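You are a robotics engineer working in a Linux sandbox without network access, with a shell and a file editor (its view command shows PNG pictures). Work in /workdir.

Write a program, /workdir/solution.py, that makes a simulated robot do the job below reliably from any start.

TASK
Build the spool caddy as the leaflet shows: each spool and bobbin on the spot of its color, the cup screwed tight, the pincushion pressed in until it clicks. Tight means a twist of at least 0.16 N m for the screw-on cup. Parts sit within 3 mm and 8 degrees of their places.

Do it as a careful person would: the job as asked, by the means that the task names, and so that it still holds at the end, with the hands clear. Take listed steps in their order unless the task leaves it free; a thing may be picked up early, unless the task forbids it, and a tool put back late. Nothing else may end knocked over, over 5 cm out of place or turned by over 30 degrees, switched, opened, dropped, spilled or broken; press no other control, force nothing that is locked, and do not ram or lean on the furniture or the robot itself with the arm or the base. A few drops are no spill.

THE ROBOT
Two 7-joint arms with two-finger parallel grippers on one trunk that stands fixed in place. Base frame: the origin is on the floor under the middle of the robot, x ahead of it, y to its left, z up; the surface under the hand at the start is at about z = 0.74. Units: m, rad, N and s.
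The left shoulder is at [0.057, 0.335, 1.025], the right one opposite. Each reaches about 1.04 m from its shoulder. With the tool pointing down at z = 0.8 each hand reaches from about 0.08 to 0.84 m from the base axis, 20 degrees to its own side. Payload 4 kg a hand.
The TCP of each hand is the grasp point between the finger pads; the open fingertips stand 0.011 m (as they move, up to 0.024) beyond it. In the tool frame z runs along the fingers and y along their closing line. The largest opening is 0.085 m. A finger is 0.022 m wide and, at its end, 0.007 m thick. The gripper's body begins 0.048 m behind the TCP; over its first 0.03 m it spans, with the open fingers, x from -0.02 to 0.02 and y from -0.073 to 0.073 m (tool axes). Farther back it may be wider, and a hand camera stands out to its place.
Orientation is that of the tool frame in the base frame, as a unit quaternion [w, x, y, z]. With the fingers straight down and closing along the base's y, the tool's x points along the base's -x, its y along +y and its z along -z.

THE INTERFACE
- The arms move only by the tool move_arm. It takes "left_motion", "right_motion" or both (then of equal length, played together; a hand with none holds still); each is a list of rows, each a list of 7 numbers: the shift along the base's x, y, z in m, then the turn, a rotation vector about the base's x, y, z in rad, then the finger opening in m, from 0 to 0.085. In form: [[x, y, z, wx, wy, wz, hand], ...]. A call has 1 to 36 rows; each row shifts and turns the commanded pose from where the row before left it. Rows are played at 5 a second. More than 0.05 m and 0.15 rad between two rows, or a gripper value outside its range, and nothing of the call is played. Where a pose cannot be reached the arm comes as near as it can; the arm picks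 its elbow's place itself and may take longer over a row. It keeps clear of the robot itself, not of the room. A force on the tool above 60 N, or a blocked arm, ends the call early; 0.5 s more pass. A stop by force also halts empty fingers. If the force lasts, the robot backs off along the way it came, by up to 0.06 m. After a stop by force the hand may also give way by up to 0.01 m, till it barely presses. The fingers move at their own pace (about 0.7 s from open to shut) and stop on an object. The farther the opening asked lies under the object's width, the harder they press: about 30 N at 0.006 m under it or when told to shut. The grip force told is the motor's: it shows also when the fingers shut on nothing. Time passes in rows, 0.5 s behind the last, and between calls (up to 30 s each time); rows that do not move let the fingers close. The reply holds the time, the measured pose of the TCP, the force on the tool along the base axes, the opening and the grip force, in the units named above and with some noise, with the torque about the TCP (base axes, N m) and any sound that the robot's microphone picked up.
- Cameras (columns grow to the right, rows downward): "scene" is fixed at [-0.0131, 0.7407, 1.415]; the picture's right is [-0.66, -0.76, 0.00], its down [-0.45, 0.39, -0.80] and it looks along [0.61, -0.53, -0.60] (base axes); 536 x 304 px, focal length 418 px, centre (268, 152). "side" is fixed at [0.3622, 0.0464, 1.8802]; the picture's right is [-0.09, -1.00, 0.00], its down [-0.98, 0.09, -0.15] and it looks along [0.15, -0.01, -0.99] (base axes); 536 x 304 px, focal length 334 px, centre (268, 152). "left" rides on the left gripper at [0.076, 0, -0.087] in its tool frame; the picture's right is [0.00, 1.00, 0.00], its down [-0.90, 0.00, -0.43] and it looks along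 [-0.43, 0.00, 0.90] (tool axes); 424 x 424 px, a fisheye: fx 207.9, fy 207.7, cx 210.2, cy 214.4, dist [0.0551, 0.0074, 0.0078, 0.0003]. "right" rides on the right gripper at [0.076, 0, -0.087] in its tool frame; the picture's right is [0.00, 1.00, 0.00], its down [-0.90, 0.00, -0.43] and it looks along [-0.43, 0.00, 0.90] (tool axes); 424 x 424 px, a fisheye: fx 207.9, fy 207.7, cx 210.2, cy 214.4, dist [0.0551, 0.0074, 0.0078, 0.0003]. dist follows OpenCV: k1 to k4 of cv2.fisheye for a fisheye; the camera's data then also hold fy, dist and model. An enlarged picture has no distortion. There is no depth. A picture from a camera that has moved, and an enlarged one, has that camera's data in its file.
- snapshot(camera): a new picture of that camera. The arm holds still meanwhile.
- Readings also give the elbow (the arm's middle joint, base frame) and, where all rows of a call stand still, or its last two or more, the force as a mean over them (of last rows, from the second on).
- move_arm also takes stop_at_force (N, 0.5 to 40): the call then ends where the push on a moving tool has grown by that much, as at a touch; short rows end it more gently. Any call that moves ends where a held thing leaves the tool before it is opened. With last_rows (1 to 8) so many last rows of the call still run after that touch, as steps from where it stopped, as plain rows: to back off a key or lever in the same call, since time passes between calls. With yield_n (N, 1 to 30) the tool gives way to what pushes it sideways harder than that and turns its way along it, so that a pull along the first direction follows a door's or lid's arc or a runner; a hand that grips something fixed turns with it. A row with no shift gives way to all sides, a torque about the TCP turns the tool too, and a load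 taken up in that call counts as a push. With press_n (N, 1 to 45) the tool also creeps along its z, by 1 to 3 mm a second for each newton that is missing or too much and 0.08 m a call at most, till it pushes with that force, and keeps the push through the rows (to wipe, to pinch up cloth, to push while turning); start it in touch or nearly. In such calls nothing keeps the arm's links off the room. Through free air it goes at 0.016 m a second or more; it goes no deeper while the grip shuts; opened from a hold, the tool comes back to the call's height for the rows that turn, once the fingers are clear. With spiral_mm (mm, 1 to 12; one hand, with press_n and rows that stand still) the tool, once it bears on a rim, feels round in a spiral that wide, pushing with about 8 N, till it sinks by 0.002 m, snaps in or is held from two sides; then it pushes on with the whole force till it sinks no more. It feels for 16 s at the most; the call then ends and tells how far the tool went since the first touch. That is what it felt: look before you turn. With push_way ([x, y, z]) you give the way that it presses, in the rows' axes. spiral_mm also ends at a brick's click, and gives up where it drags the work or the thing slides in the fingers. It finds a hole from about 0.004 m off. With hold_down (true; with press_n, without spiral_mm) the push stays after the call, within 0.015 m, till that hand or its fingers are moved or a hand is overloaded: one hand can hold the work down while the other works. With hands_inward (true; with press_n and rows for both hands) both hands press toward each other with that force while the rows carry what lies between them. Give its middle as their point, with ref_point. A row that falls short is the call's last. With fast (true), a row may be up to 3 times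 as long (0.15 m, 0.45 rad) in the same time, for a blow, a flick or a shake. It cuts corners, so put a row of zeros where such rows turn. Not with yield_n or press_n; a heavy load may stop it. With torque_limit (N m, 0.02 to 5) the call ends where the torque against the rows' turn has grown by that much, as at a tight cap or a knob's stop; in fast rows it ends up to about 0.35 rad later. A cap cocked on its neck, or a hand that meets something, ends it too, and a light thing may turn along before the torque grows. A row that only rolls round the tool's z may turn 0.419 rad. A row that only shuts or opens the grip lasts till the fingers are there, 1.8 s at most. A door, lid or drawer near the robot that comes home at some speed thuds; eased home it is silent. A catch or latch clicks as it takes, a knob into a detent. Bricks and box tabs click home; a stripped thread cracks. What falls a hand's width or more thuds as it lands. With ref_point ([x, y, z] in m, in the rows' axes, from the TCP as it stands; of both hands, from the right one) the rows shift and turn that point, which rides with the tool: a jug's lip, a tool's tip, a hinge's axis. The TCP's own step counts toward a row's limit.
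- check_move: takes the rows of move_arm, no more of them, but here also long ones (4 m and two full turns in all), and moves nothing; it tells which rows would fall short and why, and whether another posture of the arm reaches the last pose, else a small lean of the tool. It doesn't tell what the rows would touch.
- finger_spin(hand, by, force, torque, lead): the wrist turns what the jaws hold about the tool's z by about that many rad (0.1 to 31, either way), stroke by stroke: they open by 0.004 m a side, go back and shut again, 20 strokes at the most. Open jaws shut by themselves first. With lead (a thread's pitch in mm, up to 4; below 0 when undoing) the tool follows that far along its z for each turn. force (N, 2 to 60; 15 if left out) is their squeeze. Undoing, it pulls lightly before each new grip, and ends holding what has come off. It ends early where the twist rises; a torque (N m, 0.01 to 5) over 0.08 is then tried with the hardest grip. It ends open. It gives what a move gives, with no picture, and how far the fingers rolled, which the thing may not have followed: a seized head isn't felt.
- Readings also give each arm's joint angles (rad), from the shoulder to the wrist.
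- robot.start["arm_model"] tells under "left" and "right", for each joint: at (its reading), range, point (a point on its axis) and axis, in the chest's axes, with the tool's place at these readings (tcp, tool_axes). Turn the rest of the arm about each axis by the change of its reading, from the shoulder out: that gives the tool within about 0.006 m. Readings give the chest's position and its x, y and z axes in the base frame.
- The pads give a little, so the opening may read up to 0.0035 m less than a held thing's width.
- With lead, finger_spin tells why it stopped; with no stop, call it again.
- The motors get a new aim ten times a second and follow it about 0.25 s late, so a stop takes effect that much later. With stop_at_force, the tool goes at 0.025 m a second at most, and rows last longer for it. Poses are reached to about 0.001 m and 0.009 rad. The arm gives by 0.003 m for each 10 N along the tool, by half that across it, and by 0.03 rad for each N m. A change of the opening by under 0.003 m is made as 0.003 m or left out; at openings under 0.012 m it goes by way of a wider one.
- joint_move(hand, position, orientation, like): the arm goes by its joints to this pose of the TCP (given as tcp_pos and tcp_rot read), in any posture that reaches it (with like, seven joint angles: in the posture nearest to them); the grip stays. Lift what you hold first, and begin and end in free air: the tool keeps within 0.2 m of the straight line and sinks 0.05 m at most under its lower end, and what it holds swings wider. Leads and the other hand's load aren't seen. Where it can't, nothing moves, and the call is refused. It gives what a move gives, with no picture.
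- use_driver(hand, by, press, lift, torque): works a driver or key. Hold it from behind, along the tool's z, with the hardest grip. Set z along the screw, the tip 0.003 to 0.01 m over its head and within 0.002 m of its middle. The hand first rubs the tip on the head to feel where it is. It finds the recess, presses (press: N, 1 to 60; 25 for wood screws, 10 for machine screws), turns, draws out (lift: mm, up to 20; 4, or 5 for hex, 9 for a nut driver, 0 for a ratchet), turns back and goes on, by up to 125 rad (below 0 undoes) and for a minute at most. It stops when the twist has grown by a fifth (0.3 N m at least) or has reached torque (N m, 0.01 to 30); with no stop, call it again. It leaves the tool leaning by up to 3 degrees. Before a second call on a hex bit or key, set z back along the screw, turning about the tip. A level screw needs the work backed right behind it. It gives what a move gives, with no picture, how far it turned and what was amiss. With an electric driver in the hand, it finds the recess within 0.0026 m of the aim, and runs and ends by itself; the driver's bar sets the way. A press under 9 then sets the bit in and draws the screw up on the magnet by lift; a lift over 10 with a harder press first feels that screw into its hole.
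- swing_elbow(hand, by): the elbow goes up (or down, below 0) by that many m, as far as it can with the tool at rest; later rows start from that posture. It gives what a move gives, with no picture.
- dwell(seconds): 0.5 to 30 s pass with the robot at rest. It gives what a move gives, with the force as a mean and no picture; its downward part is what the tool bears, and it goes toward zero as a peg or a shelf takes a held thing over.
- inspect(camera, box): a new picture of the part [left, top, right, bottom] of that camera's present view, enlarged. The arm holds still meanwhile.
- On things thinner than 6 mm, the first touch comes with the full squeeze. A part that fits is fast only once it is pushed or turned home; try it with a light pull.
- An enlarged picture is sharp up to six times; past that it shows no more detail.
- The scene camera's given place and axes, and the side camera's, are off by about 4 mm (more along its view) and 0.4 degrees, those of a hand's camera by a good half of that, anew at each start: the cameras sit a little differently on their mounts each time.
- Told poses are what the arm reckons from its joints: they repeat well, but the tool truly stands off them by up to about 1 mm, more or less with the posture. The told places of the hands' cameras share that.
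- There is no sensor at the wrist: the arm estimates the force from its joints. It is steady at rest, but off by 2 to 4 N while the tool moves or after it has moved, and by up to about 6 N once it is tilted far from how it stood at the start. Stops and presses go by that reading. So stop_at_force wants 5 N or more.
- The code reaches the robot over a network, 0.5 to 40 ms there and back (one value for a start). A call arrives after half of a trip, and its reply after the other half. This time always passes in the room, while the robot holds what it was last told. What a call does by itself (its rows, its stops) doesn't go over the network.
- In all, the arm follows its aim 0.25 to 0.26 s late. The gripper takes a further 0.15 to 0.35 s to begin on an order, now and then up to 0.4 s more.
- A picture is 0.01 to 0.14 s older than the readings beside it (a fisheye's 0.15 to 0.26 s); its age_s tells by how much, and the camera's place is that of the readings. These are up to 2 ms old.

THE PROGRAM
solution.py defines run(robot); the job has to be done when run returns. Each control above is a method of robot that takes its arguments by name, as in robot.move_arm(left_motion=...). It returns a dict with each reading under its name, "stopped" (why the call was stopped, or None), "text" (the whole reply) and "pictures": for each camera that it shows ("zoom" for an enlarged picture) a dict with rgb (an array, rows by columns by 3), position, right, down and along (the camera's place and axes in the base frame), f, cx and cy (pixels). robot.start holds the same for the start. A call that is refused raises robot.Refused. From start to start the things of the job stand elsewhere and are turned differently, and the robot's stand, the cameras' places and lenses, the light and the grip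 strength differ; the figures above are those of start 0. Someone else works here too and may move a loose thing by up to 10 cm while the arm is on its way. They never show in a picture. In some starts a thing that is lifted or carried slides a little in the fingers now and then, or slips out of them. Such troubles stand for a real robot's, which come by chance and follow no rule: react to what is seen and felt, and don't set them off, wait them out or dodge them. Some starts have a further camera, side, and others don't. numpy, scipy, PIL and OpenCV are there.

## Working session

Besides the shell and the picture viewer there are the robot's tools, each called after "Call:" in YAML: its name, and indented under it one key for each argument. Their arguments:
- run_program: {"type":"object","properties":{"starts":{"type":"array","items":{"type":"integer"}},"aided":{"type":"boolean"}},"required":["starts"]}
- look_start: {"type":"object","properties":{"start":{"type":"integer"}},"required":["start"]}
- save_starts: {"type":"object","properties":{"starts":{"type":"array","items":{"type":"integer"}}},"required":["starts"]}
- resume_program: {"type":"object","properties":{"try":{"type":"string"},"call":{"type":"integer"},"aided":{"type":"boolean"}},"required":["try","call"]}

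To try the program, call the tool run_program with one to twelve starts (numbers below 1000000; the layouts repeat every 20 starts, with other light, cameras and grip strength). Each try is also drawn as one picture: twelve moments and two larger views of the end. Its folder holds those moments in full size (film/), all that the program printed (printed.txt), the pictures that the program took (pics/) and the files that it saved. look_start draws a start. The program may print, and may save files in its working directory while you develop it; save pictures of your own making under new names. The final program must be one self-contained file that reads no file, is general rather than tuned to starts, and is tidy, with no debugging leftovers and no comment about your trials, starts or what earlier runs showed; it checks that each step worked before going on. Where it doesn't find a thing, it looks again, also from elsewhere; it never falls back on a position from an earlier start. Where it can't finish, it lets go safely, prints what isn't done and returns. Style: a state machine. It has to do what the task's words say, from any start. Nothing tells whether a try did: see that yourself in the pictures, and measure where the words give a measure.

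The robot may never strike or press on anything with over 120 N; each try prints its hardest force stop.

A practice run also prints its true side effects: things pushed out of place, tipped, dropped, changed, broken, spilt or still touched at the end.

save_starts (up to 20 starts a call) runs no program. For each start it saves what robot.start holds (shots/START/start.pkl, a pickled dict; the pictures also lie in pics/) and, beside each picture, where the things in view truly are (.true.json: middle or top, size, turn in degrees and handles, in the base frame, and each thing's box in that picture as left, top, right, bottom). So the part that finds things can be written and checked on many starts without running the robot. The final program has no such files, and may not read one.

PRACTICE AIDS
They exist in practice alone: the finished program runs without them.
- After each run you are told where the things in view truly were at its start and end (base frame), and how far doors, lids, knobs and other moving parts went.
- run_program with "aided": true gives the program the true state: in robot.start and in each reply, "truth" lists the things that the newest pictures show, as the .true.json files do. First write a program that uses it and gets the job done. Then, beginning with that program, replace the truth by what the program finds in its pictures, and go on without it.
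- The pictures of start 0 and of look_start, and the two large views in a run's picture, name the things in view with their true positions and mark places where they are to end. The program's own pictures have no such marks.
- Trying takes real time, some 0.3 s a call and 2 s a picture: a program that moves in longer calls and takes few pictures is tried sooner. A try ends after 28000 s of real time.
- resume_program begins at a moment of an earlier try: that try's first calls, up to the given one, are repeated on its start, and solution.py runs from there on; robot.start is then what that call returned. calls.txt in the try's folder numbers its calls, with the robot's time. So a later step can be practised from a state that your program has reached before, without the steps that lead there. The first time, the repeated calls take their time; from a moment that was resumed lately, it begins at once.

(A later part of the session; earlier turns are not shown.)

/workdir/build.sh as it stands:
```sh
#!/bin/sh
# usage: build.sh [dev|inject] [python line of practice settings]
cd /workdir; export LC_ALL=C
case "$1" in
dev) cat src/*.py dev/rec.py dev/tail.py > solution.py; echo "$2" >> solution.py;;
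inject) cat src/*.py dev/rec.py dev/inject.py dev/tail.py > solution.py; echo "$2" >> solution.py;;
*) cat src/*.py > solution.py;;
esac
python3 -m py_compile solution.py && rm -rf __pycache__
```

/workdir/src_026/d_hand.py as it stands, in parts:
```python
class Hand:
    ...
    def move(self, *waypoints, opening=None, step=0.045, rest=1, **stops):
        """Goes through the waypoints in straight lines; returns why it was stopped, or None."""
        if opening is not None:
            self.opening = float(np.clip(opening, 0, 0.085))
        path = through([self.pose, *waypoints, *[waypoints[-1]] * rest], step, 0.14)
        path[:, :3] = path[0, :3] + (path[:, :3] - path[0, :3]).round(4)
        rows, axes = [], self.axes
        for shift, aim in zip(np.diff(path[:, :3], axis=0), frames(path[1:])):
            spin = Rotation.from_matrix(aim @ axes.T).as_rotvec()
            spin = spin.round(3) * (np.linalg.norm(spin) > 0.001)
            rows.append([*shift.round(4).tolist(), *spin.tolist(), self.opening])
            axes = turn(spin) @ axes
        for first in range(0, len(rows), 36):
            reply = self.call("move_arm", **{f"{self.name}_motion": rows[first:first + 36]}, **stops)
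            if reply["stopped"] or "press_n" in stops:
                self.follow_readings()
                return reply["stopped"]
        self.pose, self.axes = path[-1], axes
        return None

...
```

```bash
cd /workdir && cat src/g_job.py
```

```text
# ---------------------------------------------------------------- the job

PARK = np.array([0.48, 0.45, 1.08, 0.0, 0.12])
LOOKOUTS = ([PARK, (0.52, 0.1, 1.08, 0, 0.3), (0.72, 0.38, 1.08, 0, 0.3)],
            [(0.38, 0.2, 1.05, 1.2, 0), (0.66, 0.08, 1.08, -0.6, 0.35), (0.58, 0.5, 1.05, 0.9, 0.1)])
TOUCH, HARDEST_PUSH = 8, 52     # N
TWIST_STOP, FIRM = 0.3, 0.25    # N m
PROOF = 0.6                     # N m, the sum of what the cup has to bear beyond a firm twist
PATIENCE = 10                   # setbacks with one thing, after which it is given up


class State(Enum):
    SURVEY = auto()
    CALIBRATE = auto()
    CHOOSE = auto()
    SEEK = auto()
    NUDGE = auto()
    APPROACH = auto()
    GRIP = auto()
    AIM = auto()
    INSERT = auto()
    SET_DOWN = auto()
    CHECK = auto()
    TURN_DECK = auto()
    SCREW = auto()
    PRESS = auto()
    RECOVER = auto()
    FINISH = auto()
    DONE = auto()


class Job:
    """The state machine: each state is a method that returns the next state."""

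    def __init__(self, robot):
        self.readings = {**robot.start, "heard": ""}
        self.robot, self.scene = robot, Scene()
        self.hands = [Hand(robot, name, self.readings) for name in ("left", "right")]
        self.hand, self.part, self.sought = self.hands[0], None, None
        self.plan = self.put = self.mouth = None
        self.tints, self.parked, self.calibrated = {}, {}, False
        self.done, self.setbacks, self.alarms, self.misses = set(), Counter(), Counter(), 0

    def run(self):
        state = State.SURVEY
        while state is not State.DONE:
            try:
                state = getattr(self, state.name.lower())()
            except (Trouble, self.robot.Refused) as trouble:
                print(f"{state.name.lower()} ({self.part or 'table'}): {trouble}")
                self.setbacks[self.part] += 1
                state = State.RECOVER if self.setbacks[self.part] < 2 * PATIENCE else State.DONE
        undone = [str(part) for part in self.scene.parts if part not in self.done]
        print("Not done: " + ", ".join(undone) if undone else "The caddy is built.")

    def due(self):
        """The parts that are left of the first unfinished step."""
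        left = ([part for part in step if part not in self.done] for step in self.scene.steps)
        return next(filter(None, left), [])

    # ------------------------------------------------------------ moves

    def obstacles(self, margin=0.0):
        return self.scene.obstacles(margin=margin)

    def rise(self):
        """Straight up, gently at first, until the hand is free to travel."""
        hand = self.hand
        top = above(hand.pose, hand.balls(), self.obstacles())
        hand.go(*[at_height(top, hand.pose[2] + gain * MM) for gain in (4, 10, 20, 35)], hand.within_reach(top))

    def travel(self, goal, opening=None, margin=MAY_BE_MOVED):
        hand = self.hand
        if opening is not None:
            hand.opening = opening
        way = crossing(hand, goal, self.obstacles(margin))
        lengths = np.linalg.norm(np.diff(way, axis=0) / [0.04, 0.04, 0.04, 0.13, 0.13], axis=1).cumsum()
        rows = [way[min(np.searchsorted(lengths, length), len(way) - 1)] for length in np.arange(1, lengths[-1])]
        first, last = ([corner] * 2 if np.abs(corner - end).max() > 5 * MM else []
                       for corner, end in ((way[0], hand.pose), (way[-1], goal)))
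        hand.go(*first, *rows, *last, goal, rest=2)

    def use(self, hand):
        """Changes hands, with the other one out of the way."""
        if hand is not self.hand:
            self.park()
            self.hand = hand

    def park(self):
        hand = self.hand
        place = PARK * [1, hand.side, 1, 1, 1]
        if np.abs(hand.pose - place).max() > 0.02:
            self.travel(place, None if hand.load else 0.085)
            hand.raise_elbow()
        self.parked.setdefault(hand, hand.posture())

    def lower(self, pose):
        """Straight down on to a part with open fingers."""
        if self.hand.move(pose, stop_at_force=TOUCH):
            raise Trouble("the fingers met something on their way down")

    def shut(self, part):
        self.hand.move(self.hand.pose, opening=0, rest=0)
        if not self.hand.grips(part):
            raise Trouble(f"the fingers did not close on the {part}")

    def let_go(self):
        """Opens the hand, and enters its load on the map where it is."""
        hand, part = self.hand, self.part
        part.take_place_of(hand.holding())
        part.held, hand.load = False, None
        hand.move(hand.pose, opening=open_to(part), rest=0)

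    def swing(self, part, heading, sink=0.0, **options):
        """Turns the hand about the rod to a heading."""
        hand = self.hand
        count = math.ceil(abs(heading - hand.pose[3]) / 0.135) + 2
        poses = grip_poses(part, np.linspace(hand.pose[3], heading, count), self.put[4])
        poses[:, 2] -= np.linspace(0, sink, count)
        return hand.move(*poses[1:], **options)

    def take_hold(self, part):
        """Lowers the open hand round a part on the rod. Returns the headings through which it can turn."""
        hand, poses = plan_strokes(self.hands, part, self.scene.obstacles(part))
        self.use(hand)
        self.put = poses[len(poses) // 2]
        self.look_at(part, self.put, open_to(part))
        found = self.locate(part, 1, 3 if part.kind is CUP else 0.4).thing
        part.foot = at_height(part.foot, max(found.foot[2], self.scene.seat(part).foot[2]))
        self.scene.shift_base(found.foot - part.foot)
        self.put = grip_poses(part, *self.put[3:])
        self.travel(above(self.put, hand.balls(), self.obstacles()), margin=0)
        self.lower(self.put)
        return max(poses[0, 3], self.put[3] - 2.2), min(poses[-1, 3], self.put[3] + 2.2)

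    def clicked(self):
        """Whether the last part that was put in has been heard to snap in, and not to pop out since."""
        return self.readings["heard"].rfind("snap") > self.readings["heard"].rfind("pop")

    # ------------------------------------------------------------ looks

    def wide_look(self):
        """A wide picture, sorted into paints."""
        hand = self.hand
        picture = Painted(hand.look(), self.tints[hand])
        if hand.load:
            picture.cover(hull_points(hand.holding()))
        return picture

    def lookouts(self, poses):
        """Takes each hand in turn through these poses, as they are given for the left one."""
        for hand in sorted(self.hands, key=lambda hand: hand is not self.hand):
            self.use(hand)
            for pose in poses:
                self.travel(np.array(pose) * [1, hand.side, 1, hand.side, 1], None if hand.load else 0.085)
                yield hand

    def look_down(self, place, distance, sides=(0,)):
        """Takes the hand that is better placed for it to look at a place from each of these sides."""
        plans = {hand: [plan_look(hand, place, distance, side, self.obstacles()) for side in sides]
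                 for hand in self.hands}
        hand = min(plans, key=lambda hand: np.mean([cost for cost, _ in plans[hand]]) + 0.3 * (hand is not self.hand))
        self.use(hand)
        for _, pose in plans[hand]:
            self.travel(pose, None if hand.load else 0.085)
            yield hand

    def look_at(self, thing, pose, opening=None, margin=MAY_BE_MOVED):
        """Takes the hand over a pose, to where it sees the thing that it is going for."""
        if opening is not None:
            self.hand.opening = opening
        self.travel(viewpoint(self.hand, pose, thing, self.obstacles()), margin=margin)

    def all_in_place(self):
        """Whether a wide picture shows the things near the hand where the map has them. The others are lost."""
        picture = self.wide_look()
        gone = [thing for thing in self.scene.on_table() if thing.kind is not LEAFLET and self.alarms[thing] < 2
                and np.linalg.norm((thing.foot - self.hand.pose[:3])[:2]) < 0.25 and is_gone(thing, [picture])]
        for thing in gone:
            print(f"The {thing} is no longer where it was.")
            thing.lost = True
        self.alarms.update(gone)
        return not gone

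    def zoom_on(self, thing, margin):
        points = hull_points(thing)
        return self.hand.zoom(np.concatenate([points + margin * way for way in (X, Y, -X, -Y)]))

    def locate(self, thing, doubt, height_doubt=0.4, needed=SEEN):
        """Measures a thing that is expected within about 2.5 times the doubt (mm) of its place."""
        found = measure_standing(self.zoom_on(thing, 2 * doubt * MM), thing, doubt, height_doubt)
        if found.quality < needed:
            raise Trouble(f"the {thing} does not show where it was expected")
        return found

    @contextmanager
    def or_lost(self, thing):
        """Has the thing looked for again if what is tried goes wrong."""
        try:
            yield
        except Trouble:
            thing.lost = True
            self.scene.racked.discard(thing)
            raise

    def measure_load(self):
        """Measures how the part sits between the fingers. If it does not show, it is taken to sit as before."""
        hand = self.hand
        held, at, axes = hand.holding(), hand.read("tcp_pos"), hand.tool_axes()
        points = hull_points(held)
        view = hand.zoom(np.concatenate([points + 5 * MM * held.axis, points - 12 * MM * held.axis]))
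        found = measure_held(view, held, at + 0.018 * axes[:, 2], axes[:, 1])
        if found.quality > SEEN:
            hand.load = in_tool_frame(found.thing, at, axes)

    def examine(self, thing, stances, doubt, pictures=()):
        """Looks closely whether a lost thing lies in one of these ways, and enters it on the map if it does."""
        at = stances[0]
        if thing.kind not in (LEAFLET, RACK):
            next(self.look_down(at.middle, 0.07 + at.kind.radius * MM))
            view = self.zoom_on(at, (12 + at.kind.height / 4) * MM)
            rough = best_of(measure_standing(view, stance, doubt, 0.4, 0.1) for stance in stances)
            best = best_of([rough, measure_standing(view, rough.thing, doubt / 2, 0.4)])
            at = best.thing
            if best.quality < WELL_SEEN or (pictures and not has_its_colours(at, pictures)):
                return False
        self.scene.found(thing, at)
        return True

    # ------------------------------------------------------------ states

    def survey(self):
        """Maps the table with both hand cameras, and looks from further places for what is missing."""
        scene, views = self.scene, {hand: [] for hand in self.hands}
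        things = [thing for thing in scene.things if thing.kind is not PIN]
        for hand in self.hands:
            self.use(hand)
            self.park()
        for poses in LOOKOUTS:
            for hand in self.lookouts(poses):
                views[hand].append(hand.look())
            self.tints = {hand: table_tint(views[hand]) for hand in self.hands}
            find_all(things, [Painted(view, self.tints[hand]) for hand in self.hands for view in views[hand]])
            if not any(thing.lost for thing in things):
                break
        if scene.base.lost:
            raise Trouble("the base is nowhere to be seen")
        if not scene.rack.lost:
            scene.move_rack(scene.rack)
        return State.CALIBRATE

    def calibrate(self):
        """Finds how each camera sits on its hand, by looking at the base with the hand turned three ways."""
        base = self.scene.base
        for hand in sorted(self.hands, key=lambda hand: hand is not self.hand):
            self.use(hand)
            bearing, distance = hand.bearing(base.foot), np.linalg.norm((base.foot - hand.shoulder)[:2])
            x, y, _ = hand.shoulder + np.clip(distance, 0.42, 0.6) * level(bearing)
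            measurements = []
            for height, heading, tilt in ((1.04, -1.6, 0), (0.97, 0, 0.4 * ramp(distance, 0.62, 0.8)), (1.04, 1.6, 0)):
                self.travel(np.array([x, y, height, bearing + heading, tilt]))
                measurements.append(self.locate(base, 4, 2))
            hand.mount, found = camera_mount(measurements)
            self.scene.move_base(found)
        self.calibrated = True
        return State.CHOOSE

    def choose(self):
        """Has what is lost looked for; else takes up the next part in the leaflet's order and plans its grip."""
        scene = self.scene
        if self.hand.strained:
            return State.RECOVER
        self.sought = next((thing for thing in scene.things if thing.lost and self.setbacks[thing] < PATIENCE), None)
        if self.sought:
            return State.SEEK
        for hand in self.hands:
            if hand.load:
                self.use(hand)
                return State.AIM
        parts = [part for part in self.due()
                 if part.foot is not None and self.setbacks[part] < PATIENCE and not scene.base.lost]
        for part, planner in sorted(product(parts, (plan_transfer, plan_nudge)),
                                    key=lambda pair: (not pair[0].fitted, pair[0].upright, pair[1] is plan_nudge)):
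            self.plan = plan = planner(self.hands, part, scene.seats(part), scene.obstacles(part))
            if plan:
                self.part, self.put, self.misses = part, plan.pick, 0
                part.take_place_of(plan.stance)
                scene.assign(part, plan.goal)
                self.use(plan.hand)
                return State.NUDGE if planner is plan_nudge else State.CHECK if part.fitted else State.APPROACH
        return State.FINISH

    def seek(self):
        """Looks for a lost thing: in the seat that it was over, round where it was, and all over the table."""
        thing, scene = self.sought, self.scene
        scene.set_fitted(thing, False)
        self.done.discard(thing)
        if any(self.examine(thing, [home], 1.5) for home in scene.homes(thing)):
            return State.CHOOSE
        rounds = [(self.lookouts(poses), WHOLE_TABLE) for poses in LOOKOUTS]
        if thing.foot is not None:
            rounds.insert(0, (self.look_down(at_height(thing.foot, TABLE), 0.22, (-1.4, 0, 1.4)),
                              thing.foot[:2, None] + [-0.3, 0.3]))
        floor = scene.floor if thing in scene.parts else bare_table
        for stops, area in rounds:
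            pictures = [self.wide_look() for _ in stops]
            for picture in pictures:
                scene.cover_all_but(thing, picture)
            for _ in range(3):
                score, guess = search(thing, pictures, floor, thing.kind.rests[:2 if thing.kind.bulk else 1], area)
                if score < (FAINTLY_LIKE if thing in scene.parts else LIKE_ENOUGH):
                    break
                if self.examine(thing, ways_to_lie(thing, guess, floor), 5, pictures):
                    return State.CHOOSE
                for picture in pictures:
                    picture.cover(hull_points(supposed(thing, guess, floor)))
        print(f"The {thing} is nowhere to be seen.")
        self.setbacks[thing] += PATIENCE / 2
        return State.CHOOSE

    def approach(self):
        """Measures the part from just over it."""
        part, scene, pick = self.part, self.scene, self.plan.pick
        self.look_at(part, pick, open_to(part))
        if not self.all_in_place():
            return State.CHOOSE
        with self.or_lost(scene.rack if part in scene.racked and not self.setbacks[part] % 2 else part):
            found = self.locate(part, 4, needed=WELL_SEEN if part.upright else FAIRLY_SEEN).thing
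        if part.sunk:
            found = replace(found, foot=grip_spot(found) - PIN.tips_at * MM * UP, axis=UP)
        pick[:2] += (found.middle - part.middle)[:2]
        pick[3] += 0 if part.plumb else wrap(heading_of(found.axis) - heading_of(part.axis))
        part.take_place_of(replace(found, foot=found.foot + (part.bottom - found.bottom) * UP))
        return State.GRIP

    def nudge(self):
        """Pushes a part that cannot be gripped where it lies to where it has more room."""
        hand, part, start = self.hand, self.part, self.plan.pick
        self.travel(above(start, hand_balls(0), self.obstacles()), opening=0, margin=0)
        part.lost = True
        self.lower(start)
        push = np.array([*self.plan.push, 0, 0])
        hand.move(start + push, stop_at_force=TOUCH)
        part.foot = part.foot + (hand.pose - start)[:3]
        hand.move(hand.pose - 5 * MM * unit(push))
        self.setbacks[part] += 1
        self.rise()
        return State.CHOOSE

    def grip(self):
        hand, part = self.hand, self.part
        pose = grip_poses(part, *self.plan.pick[3:])
        self.travel(above(pose, hand.balls(), self.obstacles()), margin=0)
        with self.or_lost(self.scene.rack if part in self.scene.racked else part):
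            self.lower(pose)
            self.shut(part)
        load = in_tool_frame(part, hand.read("tcp_pos"), hand.tool_axes())
        squared = turn(np.cross(load.axis, load.axis * [1, 0, 1]))
        hand.load = replace(load.moved(-load.middle * Y, squared, load.middle), sunk=0.0)
        part.held = True
        self.scene.racked.discard(part)
        self.rise()
        return State.AIM

    def aim(self):
        """Carries the part over its seat, and measures both the part and the seat."""
        hand, part, scene = self.hand, self.part, self.scene
        self.put = plan_put(hand, scene.seat(part), self.obstacles())
        if (self.put is None or part not in self.due() or self.misses > 4 or self.setbacks[part] >= PATIENCE
                or scene.base.lost):
            return State.SET_DOWN
        mark = scene.landmark(part)
        self.look_at(mark, self.put, margin=0 if self.misses else MAY_BE_MOVED)
        if not hand.grips(part):
            raise Trouble("it has left the fingers")
        if not self.all_in_place():
            return State.CHOOSE
        self.measure_load()
        with self.or_lost(scene.pin_for(part) if mark.kind is PIN and self.setbacks[part] % 2 else scene.base):
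            found = self.locate(mark, 0.8 if mark.kind is PIN else 2).thing
        if mark is scene.deck:
            scene.deck.foot = at_height(found.foot, mark.foot[2])
            scene.turn_deck(found.yaw)
        elif mark.kind is not PIN:
            scene.shift_base(found.foot - mark.foot)
        self.mouth = scene.seat(part).foot + part.kind.entry * MM * UP
        if mark.kind is PIN:
            self.mouth[:2] = found.point(PIN.height * MM * UP)[:2]
        return State.INSERT

    def insert(self):
        """Lowers the part into its seat with a force stop, and lets go only if it went all the way."""
        hand, part, kind = self.hand, self.part, self.part.kind
        seat = self.scene.seat(part)
        rest = seat.foot + kind.proud * MM * UP
        mouth = self.mouth + (self.misses > 1) * MM * level(2.4 * self.misses)
        depth = mouth[2] - rest[2]

        def pose(foot):
            return put_poses(hand.load, foot, self.put[3])

        def is_down():
            return self.clicked() or hand.holding().foot[2] - rest[2] < 3 * MM

        over = pose(mouth + TRAVEL_GAP * UP)
        self.travel(at_height(over, max(over[2], clear_height(over, hand.balls(), self.obstacles()))), margin=0)
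        self.readings["heard"] = ""
        if not hand.move(pose(mouth + 4 * MM * UP), stop_at_force=TOUCH):
            error = (mouth - hand.holding().foot) * [1, 1, 0]
            way = mouth + 2 * MM * UP, mouth - depth / 4 * UP, rest - 3 * MM * UP
            hand.move(*[pose(foot + error) for foot in way], step=4 * MM, stop_at_force=TOUCH)
        if hand.grips(part) and not is_down() and self.misses % 2 and kind not in (PIN, SPOOL):
            hand.move(hand.pose, press_n=10, spiral_mm=4, push_way=[0, 0, -1])
        if not hand.grips(part):
            raise Trouble("it has left the fingers")
        if not is_down():
            self.rise()
            self.misses += 1
            return State.AIM
        self.let_go()
        part.take_place_of(replace(seat, foot=rest, yaw=part.yaw))
        self.scene.set_fitted(part, True)
        self.rise()
        return State.CHECK

    def set_down(self):
        """Puts the held part on a clear patch of the table, to be taken afresh."""
        hand, part = self.hand, self.part
        pose = plan_set_down(hand, self.scene.free_places(), self.obstacles())
        self.travel(above(pose, hand.balls(), self.obstacles()))
        if not self.all_in_place():
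            return State.CHOOSE
        hand.move(pose, stop_at_force=TOUCH)
        self.let_go()
        part.lost = True
        self.setbacks[part] += 1
        self.rise()
        return State.CHOOSE

    def check(self):
        """Looks whether the part stays in its seat."""
        part = self.part
        self.look_at(part, grip_poses(part, *self.put[3:]), margin=0)
        with self.or_lost(part):
            found = self.locate(part, 1, 3 if part.kind is CUP else 1.5, WELL_SEEN).thing
            if np.linalg.norm((found.foot - part.foot)[:2]) > 3 * MM or found.foot[2] - part.foot[2] > 3 * MM:
                raise Trouble("it does not sit in its place")
            if part.kind is DECK and not has_its_colours(found, [self.wide_look()]):
                raise Trouble("its colours are not where they were thought to be")
        if part.kind is DECK:
            self.scene.turn_deck(found.yaw)
            if abs(wrap(part.yaw - self.scene.seat(part).yaw)) > 0.04:
                return State.TURN_DECK
        if part.kind in (CUP, CUSHION):
            return State.SCREW if part.kind is CUP else State.PRESS
        self.done.add(part)
        return State.CHOOSE

    def turn_deck(self):
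        """Turns the deck by its hub until its colours lie as in the leaflet."""
        deck = self.part
        low, high = self.take_hold(deck)
        hand = self.hand
        angle = np.clip(wrap(self.scene.seat(deck).yaw - deck.yaw), low - high, high - low)
        self.swing(deck, (low + high - angle) / 2)
        self.shut(deck)
        self.swing(deck, (low + high + angle) / 2)
        hand.move(hand.pose, opening=open_to(deck), rest=0)
        self.scene.turn_deck(deck.yaw + angle)
        self.put = hand.pose
        self.rise()
        self.setbacks[deck] += 1
        return State.CHECK if self.setbacks[deck] < PATIENCE else State.FINISH

    def screw(self):
        """Screws the cup down, stroke by stroke. As one reading of the twist is rough, it has to bear several."""
        cup, seat = self.part, self.scene.seat(self.part)
        low, high = self.take_hold(cup)
        hand, lead = self.hand, THREAD_PITCH / (2 * np.pi)
        turned, most, borne = 0.0, (cup.foot[2] - seat.foot[2] + 3 * MM) / lead, 0.0
        while borne < PROOF:
            if turned > most:
                raise Trouble("it does not come tight")
            if hand.pose[3] < low + 0.6 or not turned:
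                self.swing(cup, high)
            self.shut(cup)
            start = hand.pose[3]
            if borne or self.swing(cup, low, (start - low) * lead, torque_limit=TWIST_STOP):
                self.swing(cup, hand.pose[3] - 0.1)
            twist = hand.read("wrist_torque")[2]
            hand.move(hand.pose, opening=open_to(cup), rest=0)
            borne = max(borne + twist - hand.read("wrist_torque")[2] - FIRM, 0)
            turned += start - hand.pose[3]
            cup.foot = at_height(cup.foot, max(cup.foot[2] - (start - hand.pose[3]) * lead, seat.foot[2]))
        self.put = hand.pose
        self.rise()
        self.look_at(cup, self.put, margin=0)
        cup.foot = at_height(cup.foot, self.locate(cup, 0.8, 3).thing.foot[2])
        if cup.foot[2] - seat.foot[2] > 2 * MM:
            raise Trouble("it binds before it is down")
        cup.foot = self.scene.seat(cup).foot
        self.done.add(cup)
        return State.CHOOSE

    def press(self):
        """Presses on the pincushion with the shut fingertips, harder and harder until it clicks."""
        hand, cushion = self.hand, self.part
        pose = np.array([0, 0, 0, *self.put[3:]])
        x, _, z = frames(pose).T
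        pose[:3] = cushion.point(CUSHION.height * MM * UP) - fingertip(0) * z + np.clip(60 * pose[4], -8, 8) * MM * x
        self.travel(at_height(pose, pose[2] + 0.03), opening=0, margin=0)
        idle = hand.read("contact_force")[2]
        hand.move(at_height(pose, pose[2] - 4 * MM), stop_at_force=TOUCH)
        for _ in range(25):
            if self.clicked() or hand.read("contact_force")[2] - idle > HARDEST_PUSH:
                break
            hand.move(at_height(hand.pose, hand.pose[2] - 2.5 * MM))
        hand.move(at_height(pose, pose[2] + 0.01), step=0.01)
        self.rise()
        if not self.clicked():
            raise Trouble("no click was heard")
        cushion.foot = self.scene.seat(cushion).foot
        self.done.add(cushion)
        return State.CHOOSE

    def recover(self):
        """Gets the hand clear, with the part if it still holds it."""
        hand, part = self.hand, self.part
        hand.move(hand.pose)
        if hand.load and (not hand.grips(part) or self.setbacks[part] > 1.5 * PATIENCE):
            self.let_go()
            part.lost = True
            if not self.scene.cup.fitted:   # what falls on the loose deck may turn it, or throw a bobbin off
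                self.done -= {self.scene.deck, *self.scene.bobbins}
        if not hand.load and part and hand.opening < open_to(part):
            hand.move(hand.pose, opening=open_to(part), rest=0)
        if clear_height(hand.pose, hand.balls(), self.obstacles()) > hand.pose[2]:
            self.rise()
        if hand.strained and hand in self.parked:
            hand.unwind(self.parked[hand])
            return State.RECOVER
        if self.calibrated:
            return State.CHOOSE
        return State.SURVEY if self.setbacks[None] < 3 else State.FINISH

    def finish(self):
        self.park()
        return State.DONE


def run(robot):
    Job(robot).run()
```

```bash
cd /workdir && cut -c1-150 runs/030_start234/log.txt | grep -n -i -E "insert|screw|twist" | tail -60
```

```text
59:== insert pin left load z=0.8174 tilt=0.00
89:== insert pin left load z=0.8173 tilt=-0.00
119:== insert pin left load z=0.8177 tilt=0.26
149:== insert pin left load z=0.8177 tilt=0.31
161:== insert pin left load z=0.8176 tilt=0.34
173:== insert pin left load z=0.8177 tilt=0.34
203:== insert pin left load z=0.8177 tilt=0.30
215:== insert pin left load z=0.8184 tilt=0.31
245:== insert red spool left load z=0.8398 tilt=0.13
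275:== insert yellow spool left load z=0.8401 tilt=0.25
335:== insert green spool left load z=0.8396 tilt=0.26
365:== insert blue spool left load z=0.8402 tilt=0.26
395:== insert purple spool left load z=0.8391 tilt=0.01
426:== insert column right load z=0.9171 tilt=0.25
456:== insert deck right load z=0.9167 tilt=0.12
468:== insert deck right load z=0.9165 tilt=0.12
499:== insert red bobbin right load z=0.9235 tilt=-0.00
530:== insert yellow bobbin left load z=0.9225 tilt=0.26
561:== insert green bobbin right load z=0.9221 tilt=0.26
591:== insert blue bobbin right load z=0.9223 tilt=-0.40
621:== insert purple bobbin right load z=0.9222 tilt=0.12
651:== insert cup right load z=0.9470 tilt=0.12
662:== screw cup right
795:== insert pincushion right load z=0.9668 tilt=0.25
807:== insert pincushion right load z=0.9645 tilt=0.25
```

```bash
cd /workdir && cat dev/judge.py; cat dev/rec.py | head -80
```

```text
# judge.py RUN... : end state from the truth in an aided log, and margins from log.txt
import sys,pickle,re,numpy as np,glob,collections
Q=collections.defaultdict(list)
for run in sum([sorted(glob.glob('/workdir/runs/'+a+'*')) for a in sys.argv[1:]],[]):
    L=pickle.load(open(run+'/log.pkl','rb')); last={}
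    for n,k,r in L:
        for t in r.get('truth') or []: last[t['name']]=t
    g=lambda s:next((t for n,t in last.items() if s in n),None)
    b=g('base'); out=[run.split('/')[-1]]
    snaps=[r.get('heard') for n,k,r in L if r.get('heard')]
    out.append(','.join(snaps))
    Z=[(r[h+'_wrist_torque'][2],r[h+'_grip_force']) for n,k,r in L for h in('left','right') if h+'_motion' in k]
    log=open(run+'/log.txt').read().split('\n'); st=None; c=collections.Counter(); T=[]
    for l in log:
        if l.startswith('=='): st=l.split()[1]; c[st]+=1
        m=re.search(r'Tz(\S+) op\S+ g(\S+)',l)
        if m and st=='screw': T.append((float(m[1]),float(m[2])))
        m=re.match(r'    M (.*) q=(\S+)',l)
        if m and st!='seek': Q[st,m[1].split()[-1]].append((float(m[2]),run[-3:]))
    fz=max(np.linalg.norm(r[h+'_contact_force']) for n,k,r in L for h in('left','right') if h+'_contact_force' in r)
    out.append(f"ins {c['insert']} seek {c['seek']} turn {c['turn_deck']} screw {c['screw']} press {c['press']} setd {c['set_down']} Fmax {fz:.0f}")
    D=[round(a[0]-b[0],2) for a,b in zip(T,T[1:]) if a[1]>8 and b[1]<8]
    print(' '.join(out),'twist',len(D),D[-4:])
print('; '.join(f"{k[0][:4]}/{k[1]} {min(v)[0]:.2f}({min(v)[1]}) p10 {np.percentile([x for x,_ in v],10):.2f}" for k,v in sorted(Q.items())))
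import pickle, time, traceback
LOG = open('log.txt', 'w')
def say(*a): LOG.write(" ".join(map(str,a))+"\n"); LOG.flush()
class Rec:
    def __init__(s, r):
        s._r = r; s.start = r.start; s.Refused = r.Refused; s.log = [('start', {}, r.start)]
    def __getattr__(s, name):
        f = getattr(s._r, name)
        def call(**k):
            r = f(**k); s.log.append((name, k, r))
            if 'left_tcp_pos' in r:
                h = k.get('hand') or ('left' if 'left_motion' in k else 'right')
                ex = {a: b for a, b in k.items() if 'motion' not in a and a != 'hand'}
                say(f"  #{len(s.log)-1} {name} {h[0]} n={len(k.get(h+'_motion',[]))} {ex or ''} t={r['time']} p{r[h+'_tcp_pos']} F{r[h+'_contact_force']} Tz{r[h+'_wrist_torque'][2]} op{r[h+'_opening']} g{r[h+'_grip_force']} q{np.round(r[h+'_joint angles'],2).tolist()} {r['stopped'] or ''} {r.get('heard') or ''}")
            else: say(f"  #{len(s.log)-1} {name} {k}")
            return r
        return call
    def save(s):
        out=[]
        for n,k,r in s.log:
            r=dict(r); pics={}
            for c,p in r.get('pictures',{}).items():
                p=dict(p); p['png']=cv2.imencode('.png',p.pop('rgb'))[1]; pics[c]=p
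            r['pictures']=pics; out.append((n,k,r))
        pickle.dump(out, open('log.pkl', 'wb'))
```

```bash
cd /workdir && sed -n 662,772p runs/030_start234/log.txt | sed -E 's/ q\[.*\]//' | cut -c1-190 | awk 'NR<=14 || NR%1==0' | sed -E 's/move_arm //; s/F\[[^]]*\]//' | cut -c1-130
```

```text
== screw cup right
  #407 r n=4  t=676.5 p[0.6549, -0.0313, 0.9915]  Tz0.07 op0.0592 g0.0  
  #408 inspect {'camera': 'right', 'box': [169, 189, 243, 263]}
    M cup q=0.86 d=[0.5, -0.5, 0.3] at=[0.6563, -0.0311, 0.8849] ax=[0.0, 0.0, 1.0] dyaw=0.000
  #409 r n=3  t=677.7 p[0.6552, -0.0324, 0.9912]  Tz0.03 op0.0592 g0.0  
  #410 r n=3 {'stop_at_force': 8} t=681.2 p[0.6548, -0.0315, 0.9205]  Tz-0.01 op0.0592 g0.1  
  #411 r n=14  t=684.5 p[0.6564, -0.0321, 0.9208]  Tz-0.37 op0.0592 g0.0  
  #412 r n=1  t=686.3 p[0.6563, -0.0323, 0.9211]  Tz-0.37 op0.0488 g32.0  
  #413 r n=25 {'torque_limit': 0.3} t=689.2 p[0.6554, -0.032, 0.9212]  Tz-0.2 op0.0488 g31.9 stopped in row 7 (right hand): the to
  #414 r n=3  t=690.3 p[0.6553, -0.0319, 0.9212]  Tz-0.1 op0.0488 g31.4  
  #415 r n=1  t=691.4 p[0.6553, -0.032, 0.9211]  Tz-0.07 op0.0592 g0.1  
  #416 r n=1  t=693.2 p[0.6552, -0.032, 0.9213]  Tz-0.08 op0.0488 g31.9  
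  #417 r n=18 {'torque_limit': 0.3} t=699.3 p[0.655, -0.0294, 0.9207]  Tz0.01 op0.0488 g32.1  
  #418 r n=1  t=700.4 p[0.6553, -0.0298, 0.9208]  Tz0.03 op0.0592 g0.1  
  #419 r n=25  t=705.9 p[0.6564, -0.0322, 0.9208]  Tz-0.08 op0.0592 g0.1  
  #420 r n=1  t=707.5 p[0.6562, -0.0324, 0.9207]  Tz-0.15 op0.0488 g31.3  
  #421 r n=25 {'torque_limit': 0.3} t=714.6 p[0.655, -0.0296, 0.9202]  Tz0.18 op0.0488 g32.0  
  #422 r n=1  t=715.8 p[0.655, -0.0296, 0.9202]  Tz0.21 op0.0588 g0.1  
  #423 r n=25  t=721.2 p[0.6569, -0.0324, 0.9193]  Tz-0.13 op0.0588 g0.1  
  #424 r n=1  t=722.9 p[0.6564, -0.0326, 0.9196]  Tz-0.18 op0.0488 g31.6  
  #425 r n=25 {'torque_limit': 0.3} t=730.0 p[0.655, -0.0295, 0.919]  Tz0.13 op0.0488 g32.0  
  #426 r n=1  t=731.1 p[0.6554, -0.0301, 0.9195]  Tz0.17 op0.0588 g0.0  
  #427 r n=25  t=736.6 p[0.6561, -0.0321, 0.9196]  Tz-0.37 op0.0588 g0.0  
  #428 r n=1  t=738.2 p[0.6562, -0.0321, 0.9199]  Tz-0.35 op0.0488 g31.4  
  #429 r n=25 {'torque_limit': 0.3} t=739.9 p[0.6558, -0.032, 0.9199]  Tz-0.33 op0.0488 g31.9 stopped in row 5 (right hand): the t
  #430 r n=3  t=741.0 p[0.6558, -0.032, 0.9199]  Tz-0.25 op0.0488 g31.3  
  #431 r n=1  t=742.1 p[0.6563, -0.0325, 0.9196]  Tz-0.27 op0.0592 g0.0  
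  #432 r n=1  t=743.9 p[0.6557, -0.0324, 0.9197]  Tz-0.22 op0.0488 g31.7  
  #433 r n=21 {'torque_limit': 0.3} t=748.3 p[0.6545, -0.0311, 0.9192]  Tz0.04 op0.0488 g31.3 stopped in row 10 (right hand): the 
  #434 r n=3  t=749.4 p[0.6545, -0.031, 0.9191]  Tz0.12 op0.0488 g31.9  
  #435 r n=1  t=750.5 p[0.6549, -0.0312, 0.9192]  Tz0.04 op0.0592 g0.1  
  #436 r n=1  t=752.1 p[0.6548, -0.031, 0.9192]  Tz0.05 op0.0488 g31.6  
  #437 r n=12 {'torque_limit': 0.3} t=755.0 p[0.6551, -0.03, 0.919]  Tz0.2 op0.0488 g31.5  
  #438 r n=1  t=756.1 p[0.6552, -0.03, 0.9191]  Tz0.23 op0.0592 g0.0  
  #439 r n=25  t=761.6 p[0.6565, -0.0323, 0.9188]  Tz-0.2 op0.0592 g0.1  
  #440 r n=1  t=763.2 p[0.6566, -0.0323, 0.9188]  Tz-0.16 op0.0488 g31.1  
  #441 r n=25 {'torque_limit': 0.3} t=768.0 p[0.6547, -0.0311, 0.9185]  Tz-0.04 op0.0488 g31.4 stopped in row 16 (right hand): the
  #442 r n=3  t=769.1 p[0.6546, -0.0309, 0.9185]  Tz-0.01 op0.0488 g31.3  
  #443 r n=1  t=770.2 p[0.6546, -0.031, 0.9185]  Tz-0.04 op0.0592 g0.1  
  #444 r n=1  t=771.8 p[0.6546, -0.0309, 0.9186]  Tz-0.04 op0.0488 g32.0  
  #445 r n=11 {'torque_limit': 0.3} t=774.6 p[0.655, -0.0299, 0.9184]  Tz0.04 op0.0488 g32.0 stopped in row 7 (right hand): the to
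  #446 r n=3  t=775.7 p[0.6551, -0.0298, 0.9183]  Tz0.02 op0.0488 g31.9  
  #447 r n=1  t=776.8 p[0.655, -0.0298, 0.9183]  Tz0.02 op0.0592 g0.0  
  #448 r n=22  t=781.7 p[0.6566, -0.032, 0.9177]  Tz-0.14 op0.0592 g0.0  
  #449 r n=1  t=783.5 p[0.6565, -0.0321, 0.9184]  Tz-0.17 op0.0488 g31.7  
  #450 r n=25 {'torque_limit': 0.3} t=790.9 p[0.655, -0.0301, 0.9178]  Tz0.17 op0.0488 g31.6 stopped in row 23 (right hand): the t
  #451 r n=3  t=792.0 p[0.6551, -0.0301, 0.9178]  Tz0.06 op0.0488 g31.4  
  #452 r n=1  t=793.1 p[0.6552, -0.0301, 0.9179]  Tz0.07 op0.0592 g0.1  
  #453 r n=24  t=798.4 p[0.6568, -0.0324, 0.9173]  Tz-0.36 op0.0592 g0.0  
  #454 r n=1  t=800.0 p[0.6566, -0.0325, 0.9174]  Tz-0.36 op0.0488 g30.9  
  #455 r n=25 {'torque_limit': 0.3} t=803.6 p[0.6551, -0.0318, 0.917]  Tz0.09 op0.0488 g31.5 stopped in row 10 (right hand): the t
  #456 r n=3  t=804.7 p[0.655, -0.0317, 0.917]  Tz-0.03 op0.0488 g31.2  
  #457 r n=1  t=805.6 p[0.6551, -0.0317, 0.9185]  Tz0.0 op0.0588 g0.0  
  #458 r n=1  t=807.2 p[0.655, -0.0317, 0.918]  Tz-0.08 op0.0488 g32.1  
  #459 r n=15 {'torque_limit': 0.3} t=812.7 p[0.6552, -0.0298, 0.9176]  Tz0.09 op0.0488 g31.8  
  #460 r n=1  t=813.6 p[0.6552, -0.0298, 0.9177]  Tz0.12 op0.0588 g0.0  
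  #461 r n=25  t=819.1 p[0.6565, -0.0327, 0.9166]  Tz-0.26 op0.0588 g0.0  
  #462 r n=1  t=820.7 p[0.6568, -0.033, 0.9177]  Tz-0.23 op0.0488 g31.2  
  #463 r n=25 {'torque_limit': 0.3} t=825.6 p[0.6542, -0.0313, 0.9174]  Tz-0.24 op0.0488 g31.2 stopped in row 15 (right hand): the
  #464 r n=3  t=826.8 p[0.6542, -0.0311, 0.9174]  Tz-0.14 op0.0488 g31.7  
  #465 r n=1  t=827.9 p[0.6553, -0.0309, 0.9173]  Tz-0.02 op0.0592 g0.0  
  #466 r n=1  t=829.5 p[0.6552, -0.031, 0.9174]  Tz0.01 op0.0488 g31.1  
  #467 r n=11 {'torque_limit': 0.3} t=833.4 p[0.6554, -0.0302, 0.9169]  Tz0.21 op0.0488 g31.8  
  #468 r n=1  t=834.5 p[0.6557, -0.0294, 0.9164]  Tz0.1 op0.0592 g0.0  
  #469 r n=25  t=840.0 p[0.657, -0.0327, 0.9161]  Tz-0.24 op0.0592 g0.1  
  #470 r n=1  t=841.6 p[0.6568, -0.0329, 0.9165]  Tz-0.36 op0.0488 g31.9  
  #471 r n=25 {'torque_limit': 0.3} t=845.2 p[0.6548, -0.0325, 0.9163]  Tz-0.06 op0.0488 g31.8 stopped in row 9 (right hand): the 
  #472 r n=3  t=846.3 p[0.6547, -0.0324, 0.9163]  Tz-0.22 op0.0488 g31.6  
  #473 r n=1  t=847.5 p[0.6559, -0.0318, 0.9163]  Tz-0.13 op0.0592 g0.0  
  #474 r n=1  t=849.0 p[0.6554, -0.0314, 0.9166]  Tz-0.06 op0.0488 g31.5  
  #475 r n=16 {'torque_limit': 0.3} t=852.2 p[0.6553, -0.0304, 0.9162]  Tz0.15 op0.0488 g31.3 stopped in row 10 (right hand): the 
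  #476 r n=3  t=853.3 p[0.6553, -0.0303, 0.9162]  Tz0.14 op0.0488 g31.5  
  #477 r n=1  t=854.4 p[0.6553, -0.0303, 0.9162]  Tz0.14 op0.0592 g0.1  
  #478 r n=1  t=856.0 p[0.6552, -0.0303, 0.9163]  Tz0.14 op0.0488 g31.6  
  #479 r n=7 {'torque_limit': 0.3} t=857.9 p[0.6555, -0.03, 0.9162]  Tz0.27 op0.0488 g31.3  
  #480 r n=1  t=859.0 p[0.6555, -0.0299, 0.9163]  Tz0.25 op0.0592 g0.0  
  #481 r n=25  t=864.5 p[0.6561, -0.0325, 0.9154]  Tz-0.34 op0.0592 g0.1  
  #482 r n=1  t=866.1 p[0.6566, -0.0325, 0.9158]  Tz-0.31 op0.0488 g31.4  
  #483 r n=25 {'torque_limit': 0.3} t=870.1 p[0.6547, -0.0317, 0.9156]  Tz-0.15 op0.0488 g31.1 stopped in row 11 (right hand): the
  #484 r n=3  t=871.2 p[0.6546, -0.0316, 0.9156]  Tz0.02 op0.0488 g31.5  
  #485 r n=1  t=872.1 p[0.655, -0.0315, 0.9155]  Tz0.05 op0.0588 g0.0  
  #486 r n=1  t=873.7 p[0.6549, -0.0314, 0.9158]  Tz0.04 op0.0488 g32.0  
  #487 r n=15 {'torque_limit': 0.3} t=877.2 p[0.6555, -0.0302, 0.9154]  Tz0.0 op0.0488 g31.7  
  #488 r n=1  t=878.3 p[0.6556, -0.0302, 0.9155]  Tz-0.02 op0.0588 g0.1  
  #489 r n=25  t=883.8 p[0.6571, -0.0325, 0.9148]  Tz-0.24 op0.0588 g0.0  
  #490 r n=1  t=885.4 p[0.6568, -0.0327, 0.9149]  Tz-0.28 op0.0488 g31.6  
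  #491 r n=25 {'torque_limit': 0.3} t=890.5 p[0.6542, -0.031, 0.9149]  Tz0.06 op0.0488 g31.7 stopped in row 16 (right hand): the t
  #492 r n=3  t=891.6 p[0.6543, -0.0308, 0.9149]  Tz-0.01 op0.0488 g31.9  
  #493 r n=1  t=892.8 p[0.655, -0.0306, 0.9157]  Tz-0.01 op0.0588 g0.1  
  #494 r n=1  t=894.4 p[0.6549, -0.0306, 0.9159]  Tz-0.01 op0.0488 g32.0  
  #495 r n=10 {'torque_limit': 0.3} t=897.3 p[0.6554, -0.03, 0.9156]  Tz0.18 op0.0488 g31.7  
  #496 r n=1  t=898.4 p[0.6553, -0.03, 0.9144]  Tz0.22 op0.0588 g0.0  
  #497 r n=25  t=903.9 p[0.6566, -0.0317, 0.9145]  Tz-0.22 op0.0588 g0.0  
  #498 r n=1  t=905.5 p[0.6567, -0.0321, 0.9145]  Tz-0.18 op0.0488 g31.5  
  #499 r n=25 {'torque_limit': 0.3} t=911.8 p[0.6552, -0.0299, 0.9137]  Tz0.22 op0.0488 g31.7  
  #500 r n=1  t=912.9 p[0.6552, -0.0299, 0.9138]  Tz0.22 op0.0592 g0.0  
  #501 r n=25  t=918.4 p[0.6566, -0.0327, 0.9141]  Tz-0.11 op0.0592 g0.1  
  #502 r n=1  t=920.0 p[0.6568, -0.0327, 0.9142]  Tz-0.15 op0.0488 g31.4  
  #503 r n=25 {'torque_limit': 0.3} t=924.4 p[0.6544, -0.0306, 0.9138]  Tz0.0 op0.0488 g32.2 stopped in row 18 (right hand): the t
  #504 r n=3  t=925.5 p[0.6545, -0.0304, 0.9137]  Tz0.32 op0.0488 g32.1  
  #505 r n=1  t=926.6 p[0.655, -0.0311, 0.9143]  Tz0.03 op0.0592 g0.0  
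  #506 r n=1  t=928.4 p[0.655, -0.0306, 0.9146]  Tz0.04 op0.0488 g32.2  
  #507 r n=3  t=929.5 p[0.6549, -0.0303, 0.9147]  Tz0.65 op0.0488 g31.6  
  #508 r n=1  t=930.6 p[0.6545, -0.0308, 0.9138]  Tz-0.02 op0.0588 g0.1  
  #509 r n=1  t=932.3 p[0.6546, -0.0305, 0.9139]  Tz0.07 op0.0488 g31.3  
  #510 r n=3  t=933.4 p[0.6546, -0.0304, 0.9139]  Tz0.41 op0.0488 g31.7  
  #511 r n=1  t=934.3 p[0.6549, -0.0309, 0.9138]  Tz0.08 op0.0588 g0.1  
  #512 r n=1  t=935.9 p[0.6549, -0.0305, 0.9139]  Tz0.1 op0.0488 g31.8  
  #513 r n=3  t=937.0 p[0.6549, -0.0299, 0.9136]  Tz0.62 op0.0484 g31.6  
  #514 r n=1  t=938.1 p[0.6552, -0.0309, 0.9137]  Tz0.15 op0.0588 g0.0  
  #515 r n=6  t=939.8 p[0.6551, -0.0312, 0.9833]  Tz0.08 op0.0588 g0.1  
```

```bash
cd /workdir && cp -r src src_030 && ./build.sh && wc -l solution.py && grep -n -E "truth|open\(|pickle|import " solution.py && md5sum solution.py
```

```text
1949 solution.py
6:import math
7:from collections import Counter
8:from contextlib import contextmanager
9:from dataclasses import dataclass, field, replace
10:from enum import Enum, auto
11:from itertools import product
13:import cv2
14:import numpy as np
15:from scipy.optimize import least_squares
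16:from scipy.spatial.transform import Rotation
db2d60d01207af726d6dbf887112d334  solution.py
```

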